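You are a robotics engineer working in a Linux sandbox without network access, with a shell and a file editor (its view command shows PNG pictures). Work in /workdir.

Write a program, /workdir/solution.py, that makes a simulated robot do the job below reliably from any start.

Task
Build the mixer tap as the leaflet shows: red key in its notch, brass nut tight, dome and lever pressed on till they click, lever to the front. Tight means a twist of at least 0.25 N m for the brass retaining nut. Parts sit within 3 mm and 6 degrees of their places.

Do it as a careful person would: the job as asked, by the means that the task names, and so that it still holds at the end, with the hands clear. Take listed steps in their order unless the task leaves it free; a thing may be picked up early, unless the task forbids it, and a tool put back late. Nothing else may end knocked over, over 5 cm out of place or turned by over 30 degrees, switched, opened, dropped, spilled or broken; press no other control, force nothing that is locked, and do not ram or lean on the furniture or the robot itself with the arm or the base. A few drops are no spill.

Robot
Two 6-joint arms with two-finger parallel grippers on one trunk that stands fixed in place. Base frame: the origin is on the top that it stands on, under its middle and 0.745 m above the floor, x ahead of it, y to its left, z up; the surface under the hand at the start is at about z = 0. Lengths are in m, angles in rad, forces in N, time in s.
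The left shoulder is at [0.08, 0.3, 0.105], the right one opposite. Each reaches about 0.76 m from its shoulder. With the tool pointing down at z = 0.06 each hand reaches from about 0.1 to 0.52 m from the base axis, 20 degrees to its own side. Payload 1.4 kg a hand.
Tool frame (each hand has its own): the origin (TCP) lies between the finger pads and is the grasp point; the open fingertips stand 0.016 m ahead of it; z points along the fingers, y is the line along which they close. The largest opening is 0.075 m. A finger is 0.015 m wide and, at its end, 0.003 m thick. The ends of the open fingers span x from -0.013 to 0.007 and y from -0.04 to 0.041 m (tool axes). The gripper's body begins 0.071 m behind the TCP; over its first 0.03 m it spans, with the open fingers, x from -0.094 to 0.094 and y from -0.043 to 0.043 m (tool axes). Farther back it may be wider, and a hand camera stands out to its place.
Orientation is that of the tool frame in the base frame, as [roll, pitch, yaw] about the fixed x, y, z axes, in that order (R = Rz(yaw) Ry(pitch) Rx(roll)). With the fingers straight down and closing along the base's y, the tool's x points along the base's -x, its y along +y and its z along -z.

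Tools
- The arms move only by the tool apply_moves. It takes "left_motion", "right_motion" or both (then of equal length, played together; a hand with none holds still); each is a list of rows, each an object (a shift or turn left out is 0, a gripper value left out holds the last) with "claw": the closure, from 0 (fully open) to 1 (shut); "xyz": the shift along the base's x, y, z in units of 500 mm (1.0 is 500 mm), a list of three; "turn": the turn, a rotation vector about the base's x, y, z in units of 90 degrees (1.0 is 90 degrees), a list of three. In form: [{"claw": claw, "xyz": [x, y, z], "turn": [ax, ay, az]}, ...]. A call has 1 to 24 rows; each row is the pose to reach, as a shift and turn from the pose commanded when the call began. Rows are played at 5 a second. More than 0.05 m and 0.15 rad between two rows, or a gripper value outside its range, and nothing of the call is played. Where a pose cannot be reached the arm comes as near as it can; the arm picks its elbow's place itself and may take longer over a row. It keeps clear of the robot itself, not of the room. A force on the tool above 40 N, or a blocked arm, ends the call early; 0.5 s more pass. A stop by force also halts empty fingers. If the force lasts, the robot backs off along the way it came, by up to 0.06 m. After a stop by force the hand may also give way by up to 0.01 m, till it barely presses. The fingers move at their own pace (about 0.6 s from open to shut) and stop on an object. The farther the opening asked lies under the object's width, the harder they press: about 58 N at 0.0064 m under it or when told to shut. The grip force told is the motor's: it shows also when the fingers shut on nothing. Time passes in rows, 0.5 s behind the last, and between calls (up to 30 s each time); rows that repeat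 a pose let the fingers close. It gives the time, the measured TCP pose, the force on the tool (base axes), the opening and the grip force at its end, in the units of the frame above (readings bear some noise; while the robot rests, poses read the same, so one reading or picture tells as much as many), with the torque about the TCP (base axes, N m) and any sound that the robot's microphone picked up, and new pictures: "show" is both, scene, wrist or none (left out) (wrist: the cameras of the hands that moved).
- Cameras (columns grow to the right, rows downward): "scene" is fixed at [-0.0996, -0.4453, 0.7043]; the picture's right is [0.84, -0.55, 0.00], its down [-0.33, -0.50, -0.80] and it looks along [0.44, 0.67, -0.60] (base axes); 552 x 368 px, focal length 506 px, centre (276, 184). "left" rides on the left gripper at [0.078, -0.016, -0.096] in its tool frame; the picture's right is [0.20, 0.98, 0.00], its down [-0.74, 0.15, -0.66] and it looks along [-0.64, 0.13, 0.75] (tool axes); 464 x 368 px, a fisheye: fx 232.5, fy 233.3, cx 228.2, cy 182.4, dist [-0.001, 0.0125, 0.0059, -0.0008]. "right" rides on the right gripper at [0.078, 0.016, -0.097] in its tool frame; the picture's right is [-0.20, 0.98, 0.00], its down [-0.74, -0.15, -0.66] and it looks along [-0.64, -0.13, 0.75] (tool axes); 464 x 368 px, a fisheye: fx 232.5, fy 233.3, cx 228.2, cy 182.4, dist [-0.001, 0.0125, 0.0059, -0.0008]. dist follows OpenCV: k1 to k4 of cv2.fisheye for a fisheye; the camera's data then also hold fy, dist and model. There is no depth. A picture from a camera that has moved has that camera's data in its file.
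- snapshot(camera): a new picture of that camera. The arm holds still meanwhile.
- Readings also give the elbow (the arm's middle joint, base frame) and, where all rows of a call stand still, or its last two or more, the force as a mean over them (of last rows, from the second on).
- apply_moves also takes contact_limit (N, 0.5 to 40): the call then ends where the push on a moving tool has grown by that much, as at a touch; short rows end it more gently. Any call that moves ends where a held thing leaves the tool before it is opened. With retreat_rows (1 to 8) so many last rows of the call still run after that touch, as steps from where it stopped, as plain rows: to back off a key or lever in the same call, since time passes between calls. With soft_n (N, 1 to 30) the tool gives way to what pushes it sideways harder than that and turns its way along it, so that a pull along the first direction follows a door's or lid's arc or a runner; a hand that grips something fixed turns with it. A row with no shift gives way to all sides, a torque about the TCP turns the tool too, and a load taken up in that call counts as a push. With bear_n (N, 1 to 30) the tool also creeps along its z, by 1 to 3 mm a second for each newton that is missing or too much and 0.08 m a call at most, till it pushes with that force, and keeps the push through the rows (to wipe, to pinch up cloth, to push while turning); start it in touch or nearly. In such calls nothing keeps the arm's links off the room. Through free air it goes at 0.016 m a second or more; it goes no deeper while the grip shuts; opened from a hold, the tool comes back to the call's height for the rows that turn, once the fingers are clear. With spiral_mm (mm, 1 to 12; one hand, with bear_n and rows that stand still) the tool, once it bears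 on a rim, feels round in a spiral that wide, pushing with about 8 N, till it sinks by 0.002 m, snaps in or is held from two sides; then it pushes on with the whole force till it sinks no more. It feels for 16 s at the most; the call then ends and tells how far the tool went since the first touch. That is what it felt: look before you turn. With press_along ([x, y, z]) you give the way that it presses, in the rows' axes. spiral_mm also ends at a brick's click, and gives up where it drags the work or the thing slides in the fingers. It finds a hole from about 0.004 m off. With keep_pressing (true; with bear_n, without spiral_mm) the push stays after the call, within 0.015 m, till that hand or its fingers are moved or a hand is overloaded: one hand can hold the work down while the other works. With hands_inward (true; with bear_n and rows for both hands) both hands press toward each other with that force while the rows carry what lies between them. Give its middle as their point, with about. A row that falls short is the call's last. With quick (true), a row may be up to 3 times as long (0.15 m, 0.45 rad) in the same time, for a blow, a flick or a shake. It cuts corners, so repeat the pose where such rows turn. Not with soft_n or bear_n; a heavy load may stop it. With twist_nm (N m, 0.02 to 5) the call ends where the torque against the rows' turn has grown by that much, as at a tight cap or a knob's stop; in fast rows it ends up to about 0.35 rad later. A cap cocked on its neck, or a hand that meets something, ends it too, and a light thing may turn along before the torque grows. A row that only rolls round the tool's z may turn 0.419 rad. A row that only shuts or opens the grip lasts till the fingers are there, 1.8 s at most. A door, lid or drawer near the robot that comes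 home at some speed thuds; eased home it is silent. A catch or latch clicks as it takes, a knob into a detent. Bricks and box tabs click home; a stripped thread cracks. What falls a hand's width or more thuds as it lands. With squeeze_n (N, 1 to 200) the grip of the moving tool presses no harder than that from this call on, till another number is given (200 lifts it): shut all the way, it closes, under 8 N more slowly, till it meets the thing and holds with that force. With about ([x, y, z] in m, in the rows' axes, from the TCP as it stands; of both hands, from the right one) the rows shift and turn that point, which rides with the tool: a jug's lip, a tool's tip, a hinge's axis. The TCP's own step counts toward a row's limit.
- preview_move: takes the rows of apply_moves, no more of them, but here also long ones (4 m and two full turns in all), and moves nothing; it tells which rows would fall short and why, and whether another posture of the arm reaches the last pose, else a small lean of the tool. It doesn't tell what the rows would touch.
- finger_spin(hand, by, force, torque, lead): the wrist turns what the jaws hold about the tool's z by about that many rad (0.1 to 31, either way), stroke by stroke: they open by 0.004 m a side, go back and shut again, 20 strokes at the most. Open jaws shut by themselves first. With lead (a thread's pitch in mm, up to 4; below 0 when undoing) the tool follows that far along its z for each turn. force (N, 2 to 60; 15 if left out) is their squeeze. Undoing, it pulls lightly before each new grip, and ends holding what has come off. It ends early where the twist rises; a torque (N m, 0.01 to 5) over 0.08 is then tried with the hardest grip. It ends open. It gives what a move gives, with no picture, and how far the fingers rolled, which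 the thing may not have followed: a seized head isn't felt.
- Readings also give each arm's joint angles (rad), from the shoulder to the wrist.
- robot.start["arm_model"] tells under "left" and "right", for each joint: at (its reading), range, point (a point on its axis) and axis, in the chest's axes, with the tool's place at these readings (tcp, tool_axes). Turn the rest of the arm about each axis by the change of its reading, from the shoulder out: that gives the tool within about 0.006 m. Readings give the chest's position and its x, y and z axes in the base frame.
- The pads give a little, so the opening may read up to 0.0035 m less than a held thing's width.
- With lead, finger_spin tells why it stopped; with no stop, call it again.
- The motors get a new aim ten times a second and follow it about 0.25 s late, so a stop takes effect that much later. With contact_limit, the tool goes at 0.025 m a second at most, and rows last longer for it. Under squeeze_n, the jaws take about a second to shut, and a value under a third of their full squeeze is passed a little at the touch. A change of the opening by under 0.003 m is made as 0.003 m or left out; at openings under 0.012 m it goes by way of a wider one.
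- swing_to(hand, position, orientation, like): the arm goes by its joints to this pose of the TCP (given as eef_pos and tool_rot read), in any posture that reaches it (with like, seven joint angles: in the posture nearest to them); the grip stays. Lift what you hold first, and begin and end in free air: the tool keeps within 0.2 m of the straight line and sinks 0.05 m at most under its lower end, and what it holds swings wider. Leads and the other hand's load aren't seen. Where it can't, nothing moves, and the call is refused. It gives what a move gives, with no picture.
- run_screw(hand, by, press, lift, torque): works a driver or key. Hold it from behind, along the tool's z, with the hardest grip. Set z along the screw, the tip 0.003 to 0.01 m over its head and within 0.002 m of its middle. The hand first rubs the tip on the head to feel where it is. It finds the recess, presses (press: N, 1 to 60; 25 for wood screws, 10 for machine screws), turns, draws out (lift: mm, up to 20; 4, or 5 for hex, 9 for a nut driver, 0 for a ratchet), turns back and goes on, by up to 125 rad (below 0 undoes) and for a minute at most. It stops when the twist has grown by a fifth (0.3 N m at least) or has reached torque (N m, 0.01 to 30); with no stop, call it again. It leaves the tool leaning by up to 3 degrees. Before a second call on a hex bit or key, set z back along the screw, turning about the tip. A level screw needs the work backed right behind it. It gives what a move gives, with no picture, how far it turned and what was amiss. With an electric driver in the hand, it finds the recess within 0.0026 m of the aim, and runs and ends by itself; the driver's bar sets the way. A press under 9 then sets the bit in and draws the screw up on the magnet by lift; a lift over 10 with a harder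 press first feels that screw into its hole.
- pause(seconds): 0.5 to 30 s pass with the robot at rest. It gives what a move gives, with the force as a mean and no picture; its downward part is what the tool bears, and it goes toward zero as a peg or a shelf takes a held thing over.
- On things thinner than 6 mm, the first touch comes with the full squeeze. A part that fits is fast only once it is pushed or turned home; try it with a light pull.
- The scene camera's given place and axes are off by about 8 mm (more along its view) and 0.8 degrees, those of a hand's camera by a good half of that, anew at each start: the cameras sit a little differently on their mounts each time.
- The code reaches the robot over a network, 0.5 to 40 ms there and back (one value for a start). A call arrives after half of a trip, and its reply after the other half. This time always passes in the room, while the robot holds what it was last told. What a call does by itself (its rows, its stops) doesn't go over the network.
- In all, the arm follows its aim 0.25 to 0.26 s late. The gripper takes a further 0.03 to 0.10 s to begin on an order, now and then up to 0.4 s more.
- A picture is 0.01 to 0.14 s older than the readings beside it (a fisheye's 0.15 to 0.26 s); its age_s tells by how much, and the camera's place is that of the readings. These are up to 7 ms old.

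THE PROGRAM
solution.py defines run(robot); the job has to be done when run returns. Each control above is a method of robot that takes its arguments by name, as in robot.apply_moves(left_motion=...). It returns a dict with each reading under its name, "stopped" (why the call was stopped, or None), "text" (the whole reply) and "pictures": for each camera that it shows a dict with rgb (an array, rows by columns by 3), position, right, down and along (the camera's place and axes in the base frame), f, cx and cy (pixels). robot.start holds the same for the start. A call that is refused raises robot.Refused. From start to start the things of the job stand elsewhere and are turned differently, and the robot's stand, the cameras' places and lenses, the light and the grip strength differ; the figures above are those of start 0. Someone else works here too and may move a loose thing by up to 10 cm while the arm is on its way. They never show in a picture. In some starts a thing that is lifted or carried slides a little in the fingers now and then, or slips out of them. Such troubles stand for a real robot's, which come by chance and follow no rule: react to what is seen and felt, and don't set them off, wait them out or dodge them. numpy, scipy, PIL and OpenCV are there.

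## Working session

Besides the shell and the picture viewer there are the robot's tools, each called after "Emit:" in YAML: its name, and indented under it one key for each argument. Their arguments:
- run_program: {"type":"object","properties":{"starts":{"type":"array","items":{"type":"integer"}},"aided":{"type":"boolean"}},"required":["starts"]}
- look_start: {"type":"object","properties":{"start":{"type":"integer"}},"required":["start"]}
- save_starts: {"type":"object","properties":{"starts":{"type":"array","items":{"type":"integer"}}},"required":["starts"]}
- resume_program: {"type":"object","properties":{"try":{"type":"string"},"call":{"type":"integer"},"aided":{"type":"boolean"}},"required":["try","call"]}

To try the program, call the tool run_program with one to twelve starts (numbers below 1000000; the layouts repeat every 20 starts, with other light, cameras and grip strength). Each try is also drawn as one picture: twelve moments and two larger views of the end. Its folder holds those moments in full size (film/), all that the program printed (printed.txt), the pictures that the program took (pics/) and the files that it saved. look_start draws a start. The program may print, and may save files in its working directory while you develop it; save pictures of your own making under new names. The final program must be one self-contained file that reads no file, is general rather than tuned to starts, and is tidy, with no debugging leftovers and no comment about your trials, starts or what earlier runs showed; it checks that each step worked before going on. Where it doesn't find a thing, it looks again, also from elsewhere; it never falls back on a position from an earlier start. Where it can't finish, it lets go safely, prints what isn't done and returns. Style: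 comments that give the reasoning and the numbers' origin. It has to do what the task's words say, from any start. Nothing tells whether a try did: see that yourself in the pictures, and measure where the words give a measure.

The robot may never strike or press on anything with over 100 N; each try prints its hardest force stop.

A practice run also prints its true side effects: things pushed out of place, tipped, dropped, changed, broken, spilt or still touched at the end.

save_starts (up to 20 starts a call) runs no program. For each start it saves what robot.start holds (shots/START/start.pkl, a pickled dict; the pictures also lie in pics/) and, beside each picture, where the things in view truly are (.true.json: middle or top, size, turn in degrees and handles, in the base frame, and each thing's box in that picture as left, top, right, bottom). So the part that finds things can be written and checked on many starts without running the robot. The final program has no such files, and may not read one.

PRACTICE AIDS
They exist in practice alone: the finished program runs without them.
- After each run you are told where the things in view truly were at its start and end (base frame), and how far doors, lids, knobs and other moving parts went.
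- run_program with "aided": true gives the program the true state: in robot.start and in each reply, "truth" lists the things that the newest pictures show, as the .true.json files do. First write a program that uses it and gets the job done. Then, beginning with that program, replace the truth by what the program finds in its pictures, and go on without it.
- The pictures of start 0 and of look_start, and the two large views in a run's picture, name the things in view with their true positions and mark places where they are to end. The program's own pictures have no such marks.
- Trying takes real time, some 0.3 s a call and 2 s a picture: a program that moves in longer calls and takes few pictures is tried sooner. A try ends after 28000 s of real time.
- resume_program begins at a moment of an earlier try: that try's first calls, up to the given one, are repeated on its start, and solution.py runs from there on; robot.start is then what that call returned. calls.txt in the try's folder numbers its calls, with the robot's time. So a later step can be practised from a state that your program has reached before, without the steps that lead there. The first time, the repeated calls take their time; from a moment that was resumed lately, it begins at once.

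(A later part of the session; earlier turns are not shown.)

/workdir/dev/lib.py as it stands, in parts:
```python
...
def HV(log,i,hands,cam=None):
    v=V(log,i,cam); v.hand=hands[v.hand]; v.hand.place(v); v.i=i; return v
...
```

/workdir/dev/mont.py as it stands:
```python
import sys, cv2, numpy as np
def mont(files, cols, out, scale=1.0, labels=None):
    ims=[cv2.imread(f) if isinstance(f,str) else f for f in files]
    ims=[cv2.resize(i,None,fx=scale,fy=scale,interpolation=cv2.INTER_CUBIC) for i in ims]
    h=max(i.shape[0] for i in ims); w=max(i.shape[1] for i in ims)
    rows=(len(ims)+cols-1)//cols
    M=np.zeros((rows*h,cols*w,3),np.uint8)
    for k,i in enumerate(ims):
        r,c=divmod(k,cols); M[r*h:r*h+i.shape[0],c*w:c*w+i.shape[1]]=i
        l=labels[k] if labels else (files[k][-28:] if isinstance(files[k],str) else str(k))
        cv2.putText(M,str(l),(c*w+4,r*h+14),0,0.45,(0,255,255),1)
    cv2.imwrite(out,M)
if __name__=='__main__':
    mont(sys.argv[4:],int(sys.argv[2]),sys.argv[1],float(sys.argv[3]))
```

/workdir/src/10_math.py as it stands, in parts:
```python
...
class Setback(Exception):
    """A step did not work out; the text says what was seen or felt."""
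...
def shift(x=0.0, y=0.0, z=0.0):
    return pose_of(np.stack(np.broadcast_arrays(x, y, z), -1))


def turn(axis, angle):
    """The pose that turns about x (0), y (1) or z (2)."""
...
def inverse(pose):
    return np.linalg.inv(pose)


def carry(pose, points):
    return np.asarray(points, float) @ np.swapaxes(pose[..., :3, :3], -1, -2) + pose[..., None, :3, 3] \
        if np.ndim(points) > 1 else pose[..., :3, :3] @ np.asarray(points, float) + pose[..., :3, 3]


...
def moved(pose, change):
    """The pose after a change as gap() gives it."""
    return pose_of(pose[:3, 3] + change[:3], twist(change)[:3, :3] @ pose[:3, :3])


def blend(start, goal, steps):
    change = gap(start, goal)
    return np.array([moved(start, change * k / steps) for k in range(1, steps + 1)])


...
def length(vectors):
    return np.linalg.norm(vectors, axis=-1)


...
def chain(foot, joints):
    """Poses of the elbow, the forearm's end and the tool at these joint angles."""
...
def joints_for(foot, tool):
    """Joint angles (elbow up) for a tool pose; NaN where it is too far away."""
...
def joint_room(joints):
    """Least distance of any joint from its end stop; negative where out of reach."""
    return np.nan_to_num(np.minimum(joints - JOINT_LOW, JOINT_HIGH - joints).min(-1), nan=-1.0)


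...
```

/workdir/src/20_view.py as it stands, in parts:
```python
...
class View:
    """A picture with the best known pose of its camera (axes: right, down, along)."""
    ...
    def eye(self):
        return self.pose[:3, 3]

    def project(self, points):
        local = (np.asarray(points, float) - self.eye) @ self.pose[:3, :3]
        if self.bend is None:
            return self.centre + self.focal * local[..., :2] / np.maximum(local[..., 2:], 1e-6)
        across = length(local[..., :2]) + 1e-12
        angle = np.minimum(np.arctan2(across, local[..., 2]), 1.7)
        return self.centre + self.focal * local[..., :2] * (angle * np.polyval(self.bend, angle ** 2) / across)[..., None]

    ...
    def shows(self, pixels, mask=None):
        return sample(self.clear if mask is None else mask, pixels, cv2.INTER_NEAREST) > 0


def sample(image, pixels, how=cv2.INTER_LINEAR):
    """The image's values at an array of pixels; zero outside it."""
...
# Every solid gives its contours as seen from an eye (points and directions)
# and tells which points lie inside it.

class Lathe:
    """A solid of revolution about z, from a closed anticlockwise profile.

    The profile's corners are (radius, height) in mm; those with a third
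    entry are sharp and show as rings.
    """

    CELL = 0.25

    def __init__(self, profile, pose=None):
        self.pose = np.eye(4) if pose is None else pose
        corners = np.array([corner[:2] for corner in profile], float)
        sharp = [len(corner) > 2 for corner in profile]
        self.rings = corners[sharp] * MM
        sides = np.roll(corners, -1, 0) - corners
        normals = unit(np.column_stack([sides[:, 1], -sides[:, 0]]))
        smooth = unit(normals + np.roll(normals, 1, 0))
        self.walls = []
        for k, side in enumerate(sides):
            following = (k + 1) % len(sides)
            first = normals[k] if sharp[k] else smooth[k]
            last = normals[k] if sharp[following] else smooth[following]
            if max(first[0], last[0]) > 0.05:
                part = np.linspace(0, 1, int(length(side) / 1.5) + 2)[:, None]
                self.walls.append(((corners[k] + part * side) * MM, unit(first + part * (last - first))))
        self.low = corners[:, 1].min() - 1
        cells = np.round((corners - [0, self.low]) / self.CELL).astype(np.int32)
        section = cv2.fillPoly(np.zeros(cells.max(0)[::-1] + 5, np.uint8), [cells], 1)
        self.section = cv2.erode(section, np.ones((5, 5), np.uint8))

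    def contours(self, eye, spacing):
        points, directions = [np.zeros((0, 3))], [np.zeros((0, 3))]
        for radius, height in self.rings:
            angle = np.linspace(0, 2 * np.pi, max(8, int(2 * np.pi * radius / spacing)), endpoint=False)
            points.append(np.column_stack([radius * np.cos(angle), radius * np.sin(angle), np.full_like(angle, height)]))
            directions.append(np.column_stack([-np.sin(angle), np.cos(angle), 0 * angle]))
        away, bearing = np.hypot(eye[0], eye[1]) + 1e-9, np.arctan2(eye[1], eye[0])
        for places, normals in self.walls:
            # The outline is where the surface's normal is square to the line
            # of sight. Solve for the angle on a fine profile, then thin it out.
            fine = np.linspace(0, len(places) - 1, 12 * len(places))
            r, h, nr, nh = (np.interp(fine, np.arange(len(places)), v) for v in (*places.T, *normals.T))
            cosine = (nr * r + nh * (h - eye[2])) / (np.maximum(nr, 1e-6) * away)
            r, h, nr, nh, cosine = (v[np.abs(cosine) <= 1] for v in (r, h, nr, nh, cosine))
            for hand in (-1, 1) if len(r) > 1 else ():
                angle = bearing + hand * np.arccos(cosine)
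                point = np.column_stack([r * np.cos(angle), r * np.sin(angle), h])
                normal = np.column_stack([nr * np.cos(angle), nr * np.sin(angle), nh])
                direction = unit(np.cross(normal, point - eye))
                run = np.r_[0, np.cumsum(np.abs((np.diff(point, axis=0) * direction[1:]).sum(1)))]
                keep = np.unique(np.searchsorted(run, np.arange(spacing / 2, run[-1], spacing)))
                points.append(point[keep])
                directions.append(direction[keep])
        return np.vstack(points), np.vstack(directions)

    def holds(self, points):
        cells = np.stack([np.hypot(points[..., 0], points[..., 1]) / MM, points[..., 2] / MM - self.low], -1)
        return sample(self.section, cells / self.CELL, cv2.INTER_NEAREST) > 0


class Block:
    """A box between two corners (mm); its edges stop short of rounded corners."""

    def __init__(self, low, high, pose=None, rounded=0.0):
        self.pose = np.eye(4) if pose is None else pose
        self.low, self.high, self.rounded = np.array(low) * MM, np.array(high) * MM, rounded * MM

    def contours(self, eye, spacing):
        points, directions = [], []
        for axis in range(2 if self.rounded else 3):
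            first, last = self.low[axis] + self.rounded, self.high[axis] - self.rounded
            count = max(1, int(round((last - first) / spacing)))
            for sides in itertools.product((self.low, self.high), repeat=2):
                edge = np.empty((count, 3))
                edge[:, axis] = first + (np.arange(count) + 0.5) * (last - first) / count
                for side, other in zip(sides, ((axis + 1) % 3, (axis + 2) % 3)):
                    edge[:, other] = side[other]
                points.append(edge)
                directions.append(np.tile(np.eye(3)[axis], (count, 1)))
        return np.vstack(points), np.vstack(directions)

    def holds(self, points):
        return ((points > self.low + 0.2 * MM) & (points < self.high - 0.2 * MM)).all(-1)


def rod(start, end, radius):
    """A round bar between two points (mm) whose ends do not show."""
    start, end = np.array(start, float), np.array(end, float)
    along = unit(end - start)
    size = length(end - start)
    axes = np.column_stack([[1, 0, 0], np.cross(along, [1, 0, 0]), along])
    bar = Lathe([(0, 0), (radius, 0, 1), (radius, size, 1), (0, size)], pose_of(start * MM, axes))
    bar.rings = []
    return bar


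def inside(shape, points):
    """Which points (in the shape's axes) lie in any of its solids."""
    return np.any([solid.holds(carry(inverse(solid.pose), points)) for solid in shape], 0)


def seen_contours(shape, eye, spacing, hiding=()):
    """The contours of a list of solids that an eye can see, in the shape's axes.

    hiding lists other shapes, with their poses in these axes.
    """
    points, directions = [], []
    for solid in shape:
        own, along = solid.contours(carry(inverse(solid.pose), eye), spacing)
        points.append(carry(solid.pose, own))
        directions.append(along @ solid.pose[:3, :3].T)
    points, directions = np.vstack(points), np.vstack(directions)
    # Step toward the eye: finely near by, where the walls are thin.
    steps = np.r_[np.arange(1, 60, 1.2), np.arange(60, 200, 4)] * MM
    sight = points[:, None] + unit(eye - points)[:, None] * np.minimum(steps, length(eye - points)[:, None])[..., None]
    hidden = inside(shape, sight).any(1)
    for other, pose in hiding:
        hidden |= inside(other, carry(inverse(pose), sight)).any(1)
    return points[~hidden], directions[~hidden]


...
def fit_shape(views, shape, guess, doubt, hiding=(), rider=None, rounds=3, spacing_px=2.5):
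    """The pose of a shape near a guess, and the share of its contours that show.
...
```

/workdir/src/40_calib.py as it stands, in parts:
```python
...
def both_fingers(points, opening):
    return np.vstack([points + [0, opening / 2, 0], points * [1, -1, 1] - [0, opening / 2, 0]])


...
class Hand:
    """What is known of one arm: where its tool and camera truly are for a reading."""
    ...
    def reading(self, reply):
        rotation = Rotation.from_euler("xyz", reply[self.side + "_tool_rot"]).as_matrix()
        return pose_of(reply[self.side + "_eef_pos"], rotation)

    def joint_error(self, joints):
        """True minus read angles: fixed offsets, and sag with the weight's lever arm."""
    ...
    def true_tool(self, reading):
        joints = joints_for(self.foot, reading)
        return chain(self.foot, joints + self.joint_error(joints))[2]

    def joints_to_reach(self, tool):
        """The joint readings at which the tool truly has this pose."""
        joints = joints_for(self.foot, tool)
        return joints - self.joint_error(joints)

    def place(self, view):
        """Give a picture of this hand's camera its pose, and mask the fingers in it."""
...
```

View /workdir/viz/a.png

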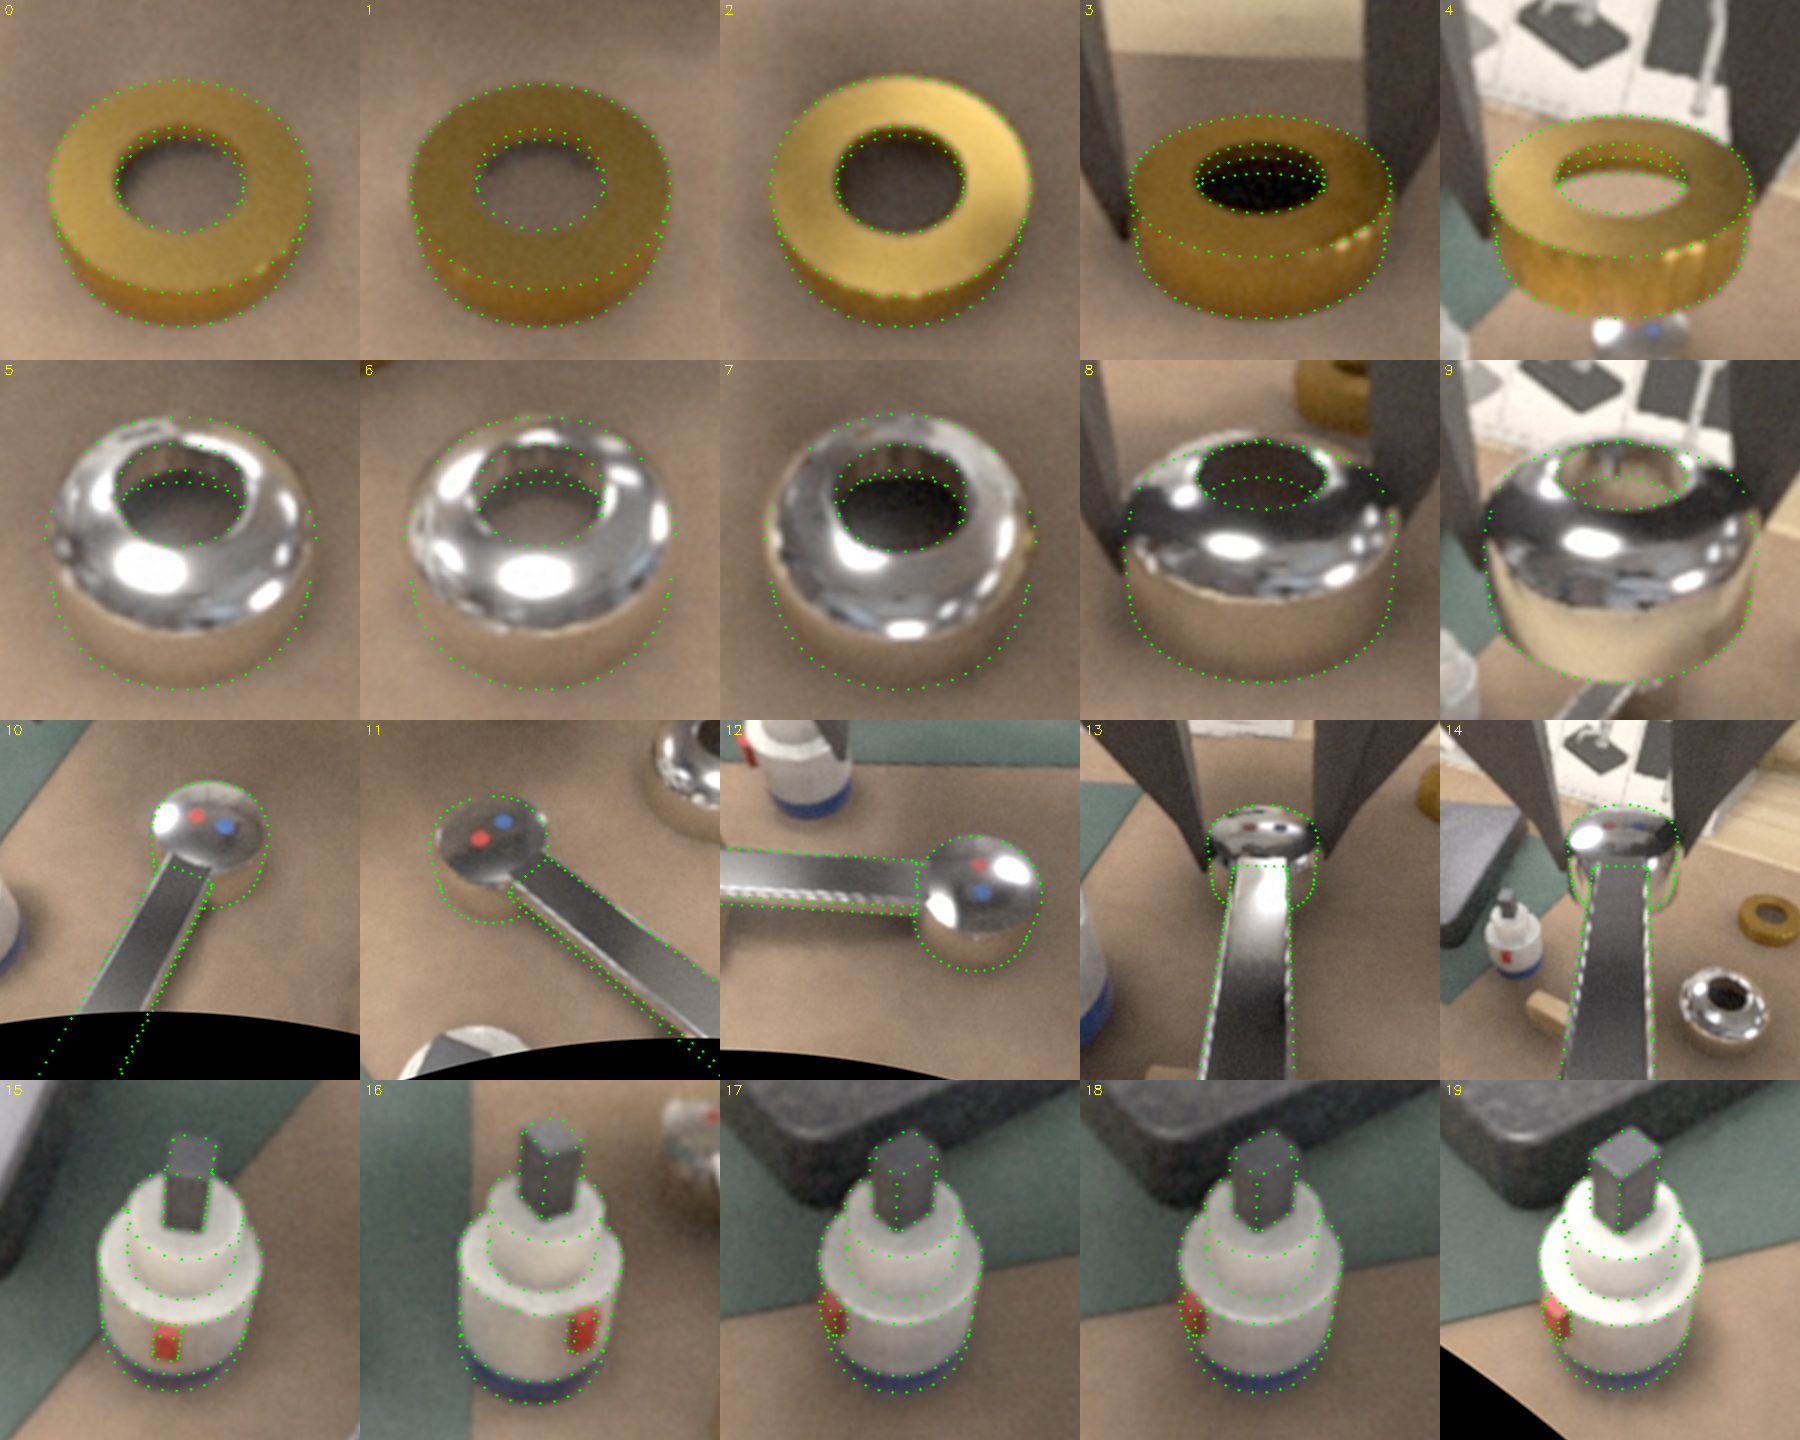

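```bash
cd /workdir
python3 - <<'E'
import re
s=open('/workdir/src/20_view.py').read()
a=s.index("        self.low = corners[:, 1].min() - 1"); b=s.index("    def contours(self, eye, spacing):")
s=s[:a]+'''        self.low = corners[:, 1].min() - self.MARGIN
        cells = np.round((corners - [0, self.low]) / self.CELL).astype(np.int32)
        section = np.zeros(cells.max(0)[::-1] + int(self.MARGIN / self.CELL), np.uint8)
        cv2.fillPoly(section, [cells], 1)
        self.field = (cv2.distanceTransform(1 - section, cv2.DIST_L2, 5)
                      - cv2.distanceTransform(section, cv2.DIST_L2, 5)) * self.CELL * MM

'''+s[b:]
s=s.replace("    CELL = 0.25\n","    CELL, MARGIN = 0.25, 20\n")
a=s.index("    def holds(self, points):\n        cells"); b=s.index("class Block:")
s=s[:a]+'''    def distance(self, points):
        cells = np.stack([np.hypot(points[..., 0], points[..., 1]) / MM, points[..., 2] / MM - self.low], -1) / self.CELL
        within = np.clip(cells, 0, np.array(self.field.shape[::-1]) - 1)
        return sample(self.field, within, cv2.INTER_NEAREST) + length(cells - within) * self.CELL * MM


'''+s[b:]
a=s.index("    def holds(self, points):\n        return ((points"); b=s.index("def rod(")
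s=s[:a]+'''    def distance(self, points):
        beyond = np.maximum(self.low - points, points - self.high)
        return length(np.maximum(beyond, 0)) + np.minimum(beyond.max(-1), 0)


'''+s[b:]
a=s.index("def inside("); b=s.index("def seen_contours(")
s=s[:a]+'''def distance_to(shape, points):
    """How far points (in the shape's axes) lie from its solids; negative inside."""
    return np.min([solid.distance(carry(inverse(solid.pose), points)) for solid in shape], 0)


'''+s[b:]
s=s.replace("hidden = inside(shape, sight).any(1)","hidden = distance_to(shape, sight).min(1) < -0.6 * MM")
s=s.replace("hidden |= inside(other, carry(inverse(pose), sight)).any(1)","hidden |= distance_to(other, carry(inverse(pose), sight)).min(1) < -0.6 * MM")
s=s.replace("# and tells which points lie inside it.","# and tells how far points lie from it.")
open('/workdir/src/20_view.py','w').write(s)
E
cat > src/30_parts.py <<'E'


# ---------------------------------------------------------------- the parts
# Sizes in mm, measured in close pictures. A part's origin is the middle of its
# underside and its front (tube, key, blade) points along -y. The tap's origin
# is the middle of the brass body's upper rim, its notch toward -y.

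BOARD_Z = 9 * MM
RIM_Z = 144 * MM
SLAB = [Block((-125, -130.3, -133), (125, 39.7, -105), rounded=12)]
BODY = [Lathe([(0, -105), (28.4, -105, 1), (28.4, -102), (26.5, -100), (26.5, -77, 1), (20.8, -77, 1), (20.8, -15, 1),
               (20.7, -0.4, 1), (18, -0.4, 1), (18, -35, 1), (0, -35)])]


class Part:
    """A loose part: its shape, where the pads take it and where it belongs."""

    def __init__(self, name, shape, width, tip, seat, entry, keyed, bulk):
        self.name, self.shape, self.keyed = name, shape, keyed
        self.width = width * MM     # across the round where the pads take it
        self.tip = tip * MM         # height of the fingertips on it
        self.seat = seat * MM       # height of its underside over the rim when it is home
        self.entry = entry * MM     # the same where it first can meet the tap
        self.bulk = np.array(bulk) * MM     # balls (x, y, z, radius) that cover it


SPOUT = Part("spout", [Lathe([(21.45, 0, 1), (25.5, 0, 1), (25.5, 57, 1), (21.45, 57, 1)]),
                       rod((0, -27, 27), (0, -155, 81), 9), rod((0, -178, 80), (0, -178, 50), 9)],
             width=51, tip=24, seat=-77, entry=0, keyed=True,
             bulk=[(0, 0, 18, 29), (0, 0, 40, 29), (0, -178, 58, 13), (0, -172, 79, 13)]
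             + [(0, -y, 16 + 0.42 * y, 12) for y in range(40, 160, 16)])
CARTRIDGE = Part("cartridge", [Lathe([(0, 0), (17.6, 0, 1), (17.6, 9, 1), (17.6, 34, 1), (11.6, 34, 1), (11.6, 49, 1), (0, 49)]),
                               Block((-4, -4.9, 49), (4, 4.9, 66.5)), Block((-2.8, -20.3, 22), (2.8, -17, 32))],
                 width=23, tip=37, seat=-35, entry=0, keyed=True, bulk=[(0, 0, 17, 23), (0, 0, 50, 17)])
NUT = Part("nut", [Lathe([(21.3, 0, 1), (23.7, 0, 1), (23.7, 13.2, 1), (11.8, 13.2, 1), (11.8, 10.2, 1), (21.3, 10.2)])],
           width=48, tip=2, seat=-11, entry=22, keyed=False, bulk=[(x, y, 8, 13) for x in (-10, 10) for y in (-10, 10)])
DOME = Part("dome", [Lathe([(24.8, 0, 1), (27.7, 0, 1), (27.7, 14.5), (27, 17.5), (25, 21), (21.3, 24.3), (17, 26.7),
                            (12.4, 28, 1), (12.4, 19.7, 1), (24.8, 17)])],
            width=55, tip=3, seat=-16, entry=20, keyed=False, bulk=[(x, y, 15, 17) for x in (-10, 10) for y in (-10, 10)])
LEVER = Part("lever", [Lathe([(0, 0), (20.2, 0, 1), (20.2, 18.9), (19.4, 21.9), (14, 24.8), (7, 25.9), (0, 26.2)]),
                       Block((-8.8, -82, -2.4), (8.8, 0, 2.4), shift(0, -20 * MM, 20 * MM) @ turn(0, -0.11))],
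             width=40, tip=4, seat=16, entry=32, keyed=True,
             bulk=[(0, 0, 16, 21)] + [(0, -y, 18 + 0.11 * y, 11) for y in range(30, 100, 13)])
PARTS = [SPOUT, CARTRIDGE, NUT, DOME, LEVER]
E
cat > src/50_rig.py <<'E'


# ---------------------------------------------------------------- keeping clear

# Balls (x, y, z, radius in mm, tool axes) that cover one finger (y from its pad
# outward), and the gripper's body with its motor, the camera and its stalk.
FINGER_BALLS = np.array([(3, 2, 11, 5), (-4, 2, 8, 5), (3, 3, 1, 5), (-5, 3, 0, 5), (-12, 3, -3, 5), (1, 4, -12, 8),
                         (-17, 3, -14, 7), (0, 8, -29, 11), (-24, 6, -29, 11), (-1, 12, -52, 17), (-36, 10, -52, 19)]) * MM
HAND_BALLS = np.array([(x, y, -93, 27) for x in (-68, -37, -6) for y in (-32, 0, 32)]
                      + [(-44, 0, -130, 45), (-44, 0, -170, 48), (25, 0, -118, 20), (55, 0, -112, 20),
                         (85, 16, -104, 24), (85, -16, -104, 24)]) * MM
LINK_RADIUS = 0.05


def arm_balls(hand, joints, opening, load=None):
    """Centres (base frame) and radii of balls that cover an arm and its load."""
    elbow, wrist, tool = chain(hand.foot, joints + hand.joint_error(joints))
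    own = [np.column_stack([both_fingers(FINGER_BALLS[:, :3], opening), np.tile(FINGER_BALLS[:, 3], 2)]), HAND_BALLS]
    if load is not None:
        own.append(load)
    own = np.vstack(own)
    part = np.linspace(0, 1, 5)[:, None]
    forearm = elbow[..., None, :3, 3] * (1 - part) + wrist[..., None, :3, 3] * part
    return (np.concatenate([carry(tool, own[:, :3]), forearm], -2), np.r_[own[:, 3], np.full(len(part), LINK_RADIUS)])


def clearance(things, centres, radii):
    """The least distance between balls and things, given as (shape, pose)."""
    least = np.full(centres.shape[:-2], np.inf)
    for shape, pose in things:
        least = np.minimum(least, (distance_to(shape, carry(inverse(pose), centres)) - radii).min(-1))
    return least


# ---------------------------------------------------------------- moving

OPEN = 0.075
JOINT_MARGIN = 0.07     # the command runs ahead of the sagging arm by about this much


class Rig:
    """The robot, moved and read in true poses."""

    def __init__(self, robot):
        self.robot, self.reply = robot, robot.start
        self.hands = [Hand(side, robot.start) for side in ("left", "right")]
        self.rng = np.random.default_rng(0)

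    def call(self, name, **arguments):
        self.reply = getattr(self.robot, name)(**arguments)
        return self.reply

    def other(self, hand):
        return self.hands[hand is self.hands[0]]

    def tool(self, hand):
        return hand.true_tool(hand.reading(self.reply))

    def joints(self, hand):
        return joints_for(hand.foot, hand.reading(self.reply))

    def opening(self, hand):
        return self.reply[hand.side + "_gripper_width"]

    def force(self, hand):
        return np.array(self.reply[hand.side + "_contact_force"])

    def torque(self, hand):
        return np.array(self.reply[hand.side + "_moment"])

    def view_of(self, hand, picture):
        view = View(picture)
        view.hand, view.reading, view.opening = hand, hand.reading(self.reply), self.opening(hand)
        hand.place(view)
        return view

    def look(self, hand):
        return self.view_of(hand, self.robot.snapshot(camera=hand.side)["pictures"][hand.side])

    def play(self, hand, path, **options):
        """Run through joint angles, one set a row; True unless something stopped it.

        Rows count from the last command, and these are reckoned from the last
        reading: so whatever the arm lags behind its command is made up for.
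        """
        poses = chain(hand.foot, np.asarray(path))[2]
        origin = hand.reading(self.reply)
        for first in range(0, len(poses), 24):
            batch = poses[first:first + 24]
            changes = [gap(origin, pose) for pose in batch]
            rows = [{"xyz": list(change[:3] / 0.5), "turn": list(change[3:] / (90 * DEG))} for change in changes]
            if self.call("apply_moves", **{hand.side + "_motion": rows}, **options)["stopped"]:
                return False
            origin = batch[-1]
        return True

    def line(self, hand, goal, step=0.03, angle=0.12):
        """Joint angles along the straight way from the tool's pose to a goal."""
        start = self.tool(hand)
        change = gap(start, goal)
        steps = int(max(length(change[:3]) / step, length(change[3:]) / angle)) + 1
        return hand.joints_to_reach(blend(start, goal, steps))

    def glide(self, hand, goal, step=0.03, angle=0.12, **options):
        path = self.line(hand, goal, step, angle)
        if joint_room(path).min() < 0:
            raise Setback("the %s arm cannot reach along that way" % hand.side)
        return self.play(hand, path, **options)

    def settle(self, hand, goal, within=0.7 * MM, tries=5):
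        """Glide to a goal and correct till friction has let the tool get there."""
        for attempt in range(tries):
            change = gap(self.tool(hand), goal)
            if length(change[:3] * [1, 1, 0.5]) < within and length(change[3:]) < 0.6 * DEG:
                break
            if not self.glide(hand, moved(self.tool(hand), change * (1 if attempt < 2 else 0.7))):
                return False
        return True

    def jaws(self, hand, opening, squeeze=200):
        claw = float(np.clip(1 - opening / OPEN, 0, 1))
        self.call("apply_moves", **{hand.side + "_motion": [{"claw": claw}] * 2}, squeeze_n=squeeze)
        return self.opening(hand)

    def sweep(self, hand, start, goal):
        """Joint angles from start to goal, in steps that are short enough for rows."""
        tools = chain(hand.foot, np.linspace(start, goal, 13))[2]
        steps = np.array([gap(a, b) for a, b in zip(tools, tools[1:])])
        count = int(12 * max(length(steps[:, :3]).max() / 0.035, length(steps[:, 3:]).max() / 0.12)) + 1
        return np.linspace(start, goal, count + 1)[1:]

    def room(self, hand, joints, things, opening=None, load=None):
        """Clearance of an arm from things and from the other arm."""
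        centres, radii = arm_balls(hand, joints, self.opening(hand) if opening is None else opening, load)
        idle = self.other(hand)
        others, sizes = (part[2 * len(FINGER_BALLS) - 1::2] for part in arm_balls(idle, self.joints(idle), OPEN))
        # The robot itself refuses to bring its arms within some centimetres.
        apart = (length(centres[..., ::3, None, :] - others) - sizes - radii[::3, None]).min((-1, -2)) - 0.05
        return np.minimum(clearance(things, centres, radii), apart)

    def travel(self, hand, goal, things, load=None):
        """Take the arm to joint angles, round whatever is in the way."""
        start = self.joints(hand)
        ends = self.room(hand, np.array([start, goal]), things, load=load)

        def slack(stops):
            path = np.vstack([np.linspace(a, b, 16) for a, b in zip(stops, stops[1:])])
            tcp = chain(hand.foot, path)[2][:, :3, 3]
            # Keep 25 mm off, or as much as the nearer end of the way allows.
            wanted = np.minimum(0.025, np.minimum(ends[0] + 0.3 * length(tcp - tcp[0]),
                                                  ends[1] + 0.3 * length(tcp - tcp[-1]))) - 0.002
            return (self.room(hand, path, things, load=load) - wanted).min()

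        ways = [[start, goal]]
        for spread in np.linspace(0, 1, 150):
            # Stops on the way are the ends, or what lies between, with the forearm raised.
            parts = np.sort(self.rng.uniform(-0.3, 1.3, self.rng.integers(1, 3))).clip(0, 1)
            stops = start + parts[:, None] * (goal - start) + self.rng.normal(size=(len(parts), 6)) * 0.3 * spread
            stops += np.outer(self.rng.uniform(0.1, 0.25 + 0.7 * spread, len(parts)), [0, -0.3, -0.8, 0.5, 0, 0])
            ways.append([start, *np.clip(stops, JOINT_LOW + 0.1, JOINT_HIGH - 0.1), goal])
        way = next((stops for stops in ways if slack(stops) >= 0), None)
        if way is None:
            raise Setback("the %s arm finds no clear way" % hand.side)
        if not self.play(hand, np.vstack([self.sweep(hand, a, b) for a, b in zip(way, way[1:])])):
            raise Setback("the %s arm was stopped on its way: %s" % (hand.side, self.reply["stopped"]))
E
cat > /tmp/t.py <<'E'
exec(open('dev/lib.py').read())
st=start(1)[0][2]; hands=[Hand(s,st) for s in('left','right')]; rng=np.random.default_rng(1)
X,Y=np.meshgrid(np.arange(.18,.56,.02),np.arange(-.56,.62,.02)); G=np.c_[X.ravel(),Y.ravel(),np.full(X.size,.03)]
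vs=[HV(start(1),0,{h.side:h for h in hands},h.side) for h in hands]
mir=np.array([-1,1,1,1,-1,-1])
Q=rng.uniform([-1.3,-.6,-1.4,-.9,-1.2,-1.9],[.9,.6,-.1,-.13,1.2,1.9],(40000,6))
c,r=arm_balls(hands[0],Q,OPEN)
ok=((c[...,2]-r).min(1)>.19)&((c[...,0]+r-.45*c[...,2]).max(1)<.42)&((c[...,1]-r).min(1)>-.03)&((c[...,0]-r)[:,:-5].min(1)>.07)&((c[...,1]+r).max(1)<.68)
Q=Q[ok][:3000]; print(len(Q))
def cover(k,q):
    v=vs[k]; v.pose=chain(hands[k].foot,q*(mir if k else 1))[2]@hands[k].mount
    d=G-v.eye; D=length(d); el=-d[:,2]/D
    ok=v.shows(v.project(G+[.03,0,0]))&v.shows(v.project(G-[.03,0,0]))&v.shows(v.project(G+[0,.03,0]))&v.shows(v.project(G-[0,.03,0]))
    return ok*np.minimum(.27/D,1)*np.clip(el/.75,0,1)
C=np.array([cover(0,q)+cover(1,q) for q in Q]); C0=np.array([cover(0,q) for q in Q])
def val(S):
    tot=C[S].sum(0); own=C0[S].sum(0)
    q=Q[S]; T=chain(hands[0].foot,q)[2]@hands[0].mount; e=T[:,:3,3]
    dd=np.sort(length(e[:,None]-e)+np.eye(len(S)),1)[:,0]
    return (1-np.exp(-tot/1.2)).mean()+.3*(1-np.exp(-own/1.)).mean()+.1*np.minimum(dd,.12).mean()/.12+.012*np.linalg.slogdet(np.cov(q.T)+np.eye(6)*.003)[1]
S=list(rng.choice(len(Q),6))
for it in range(3):
    for j in range(6): S[j]=int(np.argmax([val(S[:j]+[k]+S[j+1:]) for k in range(len(Q))]))
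    print(val(S))
for k in sorted(S,key=lambda k:Q[k][5]):
    T=chain(hands[0].foot,Q[k])[2]; Cm=T@hands[0].mount; print(Q[k].round(2).tolist(),T[:3,3].round(2),Cm[:3,3].round(2),Cm[:3,2].round(2))
n=sum(((cover(0,Q[k])>.3).astype(int)+(cover(1,Q[k])>.3)) for k in S).reshape(X.shape)
print('\n'.join(''.join(map(str,row)) for row in n.T[::-2,::-1]))
E
time python3 /tmp/t.py
```

```text
3000
0.9756071653075167
0.9757404642823688
0.9757404642823688
[0.69, -0.04, -0.13, -0.14, -0.28, -1.7] [0.31 0.5  0.24] [0.22 0.56 0.3 ] [ 0.7  -0.51 -0.5 ]
[-0.87, 0.08, -0.21, -0.18, 0.29, 0.61] [0.28 0.08 0.22] [0.17 0.08 0.27] [ 0.91 -0.02 -0.42]
[-0.32, 0.21, -0.18, -0.6, -1.19, 1.28] [0.35 0.02 0.33] [0.31 0.1  0.41] [ 0.35 -0.6  -0.72]
[0.0, -0.1, -0.95, -0.13, -1.08, 1.29] [0.23 0.13 0.56] [0.12 0.18 0.59] [ 0.88 -0.35 -0.31]
[0.34, -0.16, -0.23, -0.22, 0.26, 1.66] [0.37 0.41 0.31] [0.38 0.31 0.39] [-0.11  0.81 -0.57]
[-0.11, 0.56, -0.73, -0.3, -0.95, 1.67] [0.5  0.09 0.31] [0.47 0.13 0.43] [ 0.24 -0.27 -0.93]
222222211122344444445555555555666555556555544444443221112222
222222222124444444566677667656565655766776665444444421222222
222222222354444446655666666665444556666666556644444453222222
222222223455544555556666666554444455566666665555445554322222
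122222233455446666666666555555545555555666666666645554332222
111222222345565455666655555556666655555556666544665543222222
101112222334556655556775555666666666555676655556655433222211
000011122334555544555554467877666767664455555445555433221110
000011112334555444444445566665444556665544444444555433211111
000111111233344333334444445554444445544444433333443332111111
real	0m16.045s
user	0m15.725s
sys	0m0.220s
```

```bash
cd /workdir; ls; wc -l src/* dev/*
```

```text
dev
pics
runs
shots
solution.py
src
start0
viz
     143 src/10_math.py
     309 src/20_view.py
      44 src/30_parts.py
     175 src/40_calib.py
     165 src/50_rig.py
      14 dev/all.py
      49 dev/ba.py
      54 dev/ba2.py
      41 dev/base.py
      57 dev/bot.py
   17620 dev/cal4_left.pkl
    4154 dev/cal4_right.pkl
      24 dev/cam.py
      50 dev/dims.py
      23 dev/e1.py
      30 dev/e2.py
      27 dev/e3.py
      21 dev/e4.py
      48 dev/finger.py
       9 dev/hands0.pkl
      28 dev/kin.py
      45 dev/lib.py
       2 dev/mk.sh
      14 dev/mont.py
       8 dev/poses4.pkl
   23154 total
```

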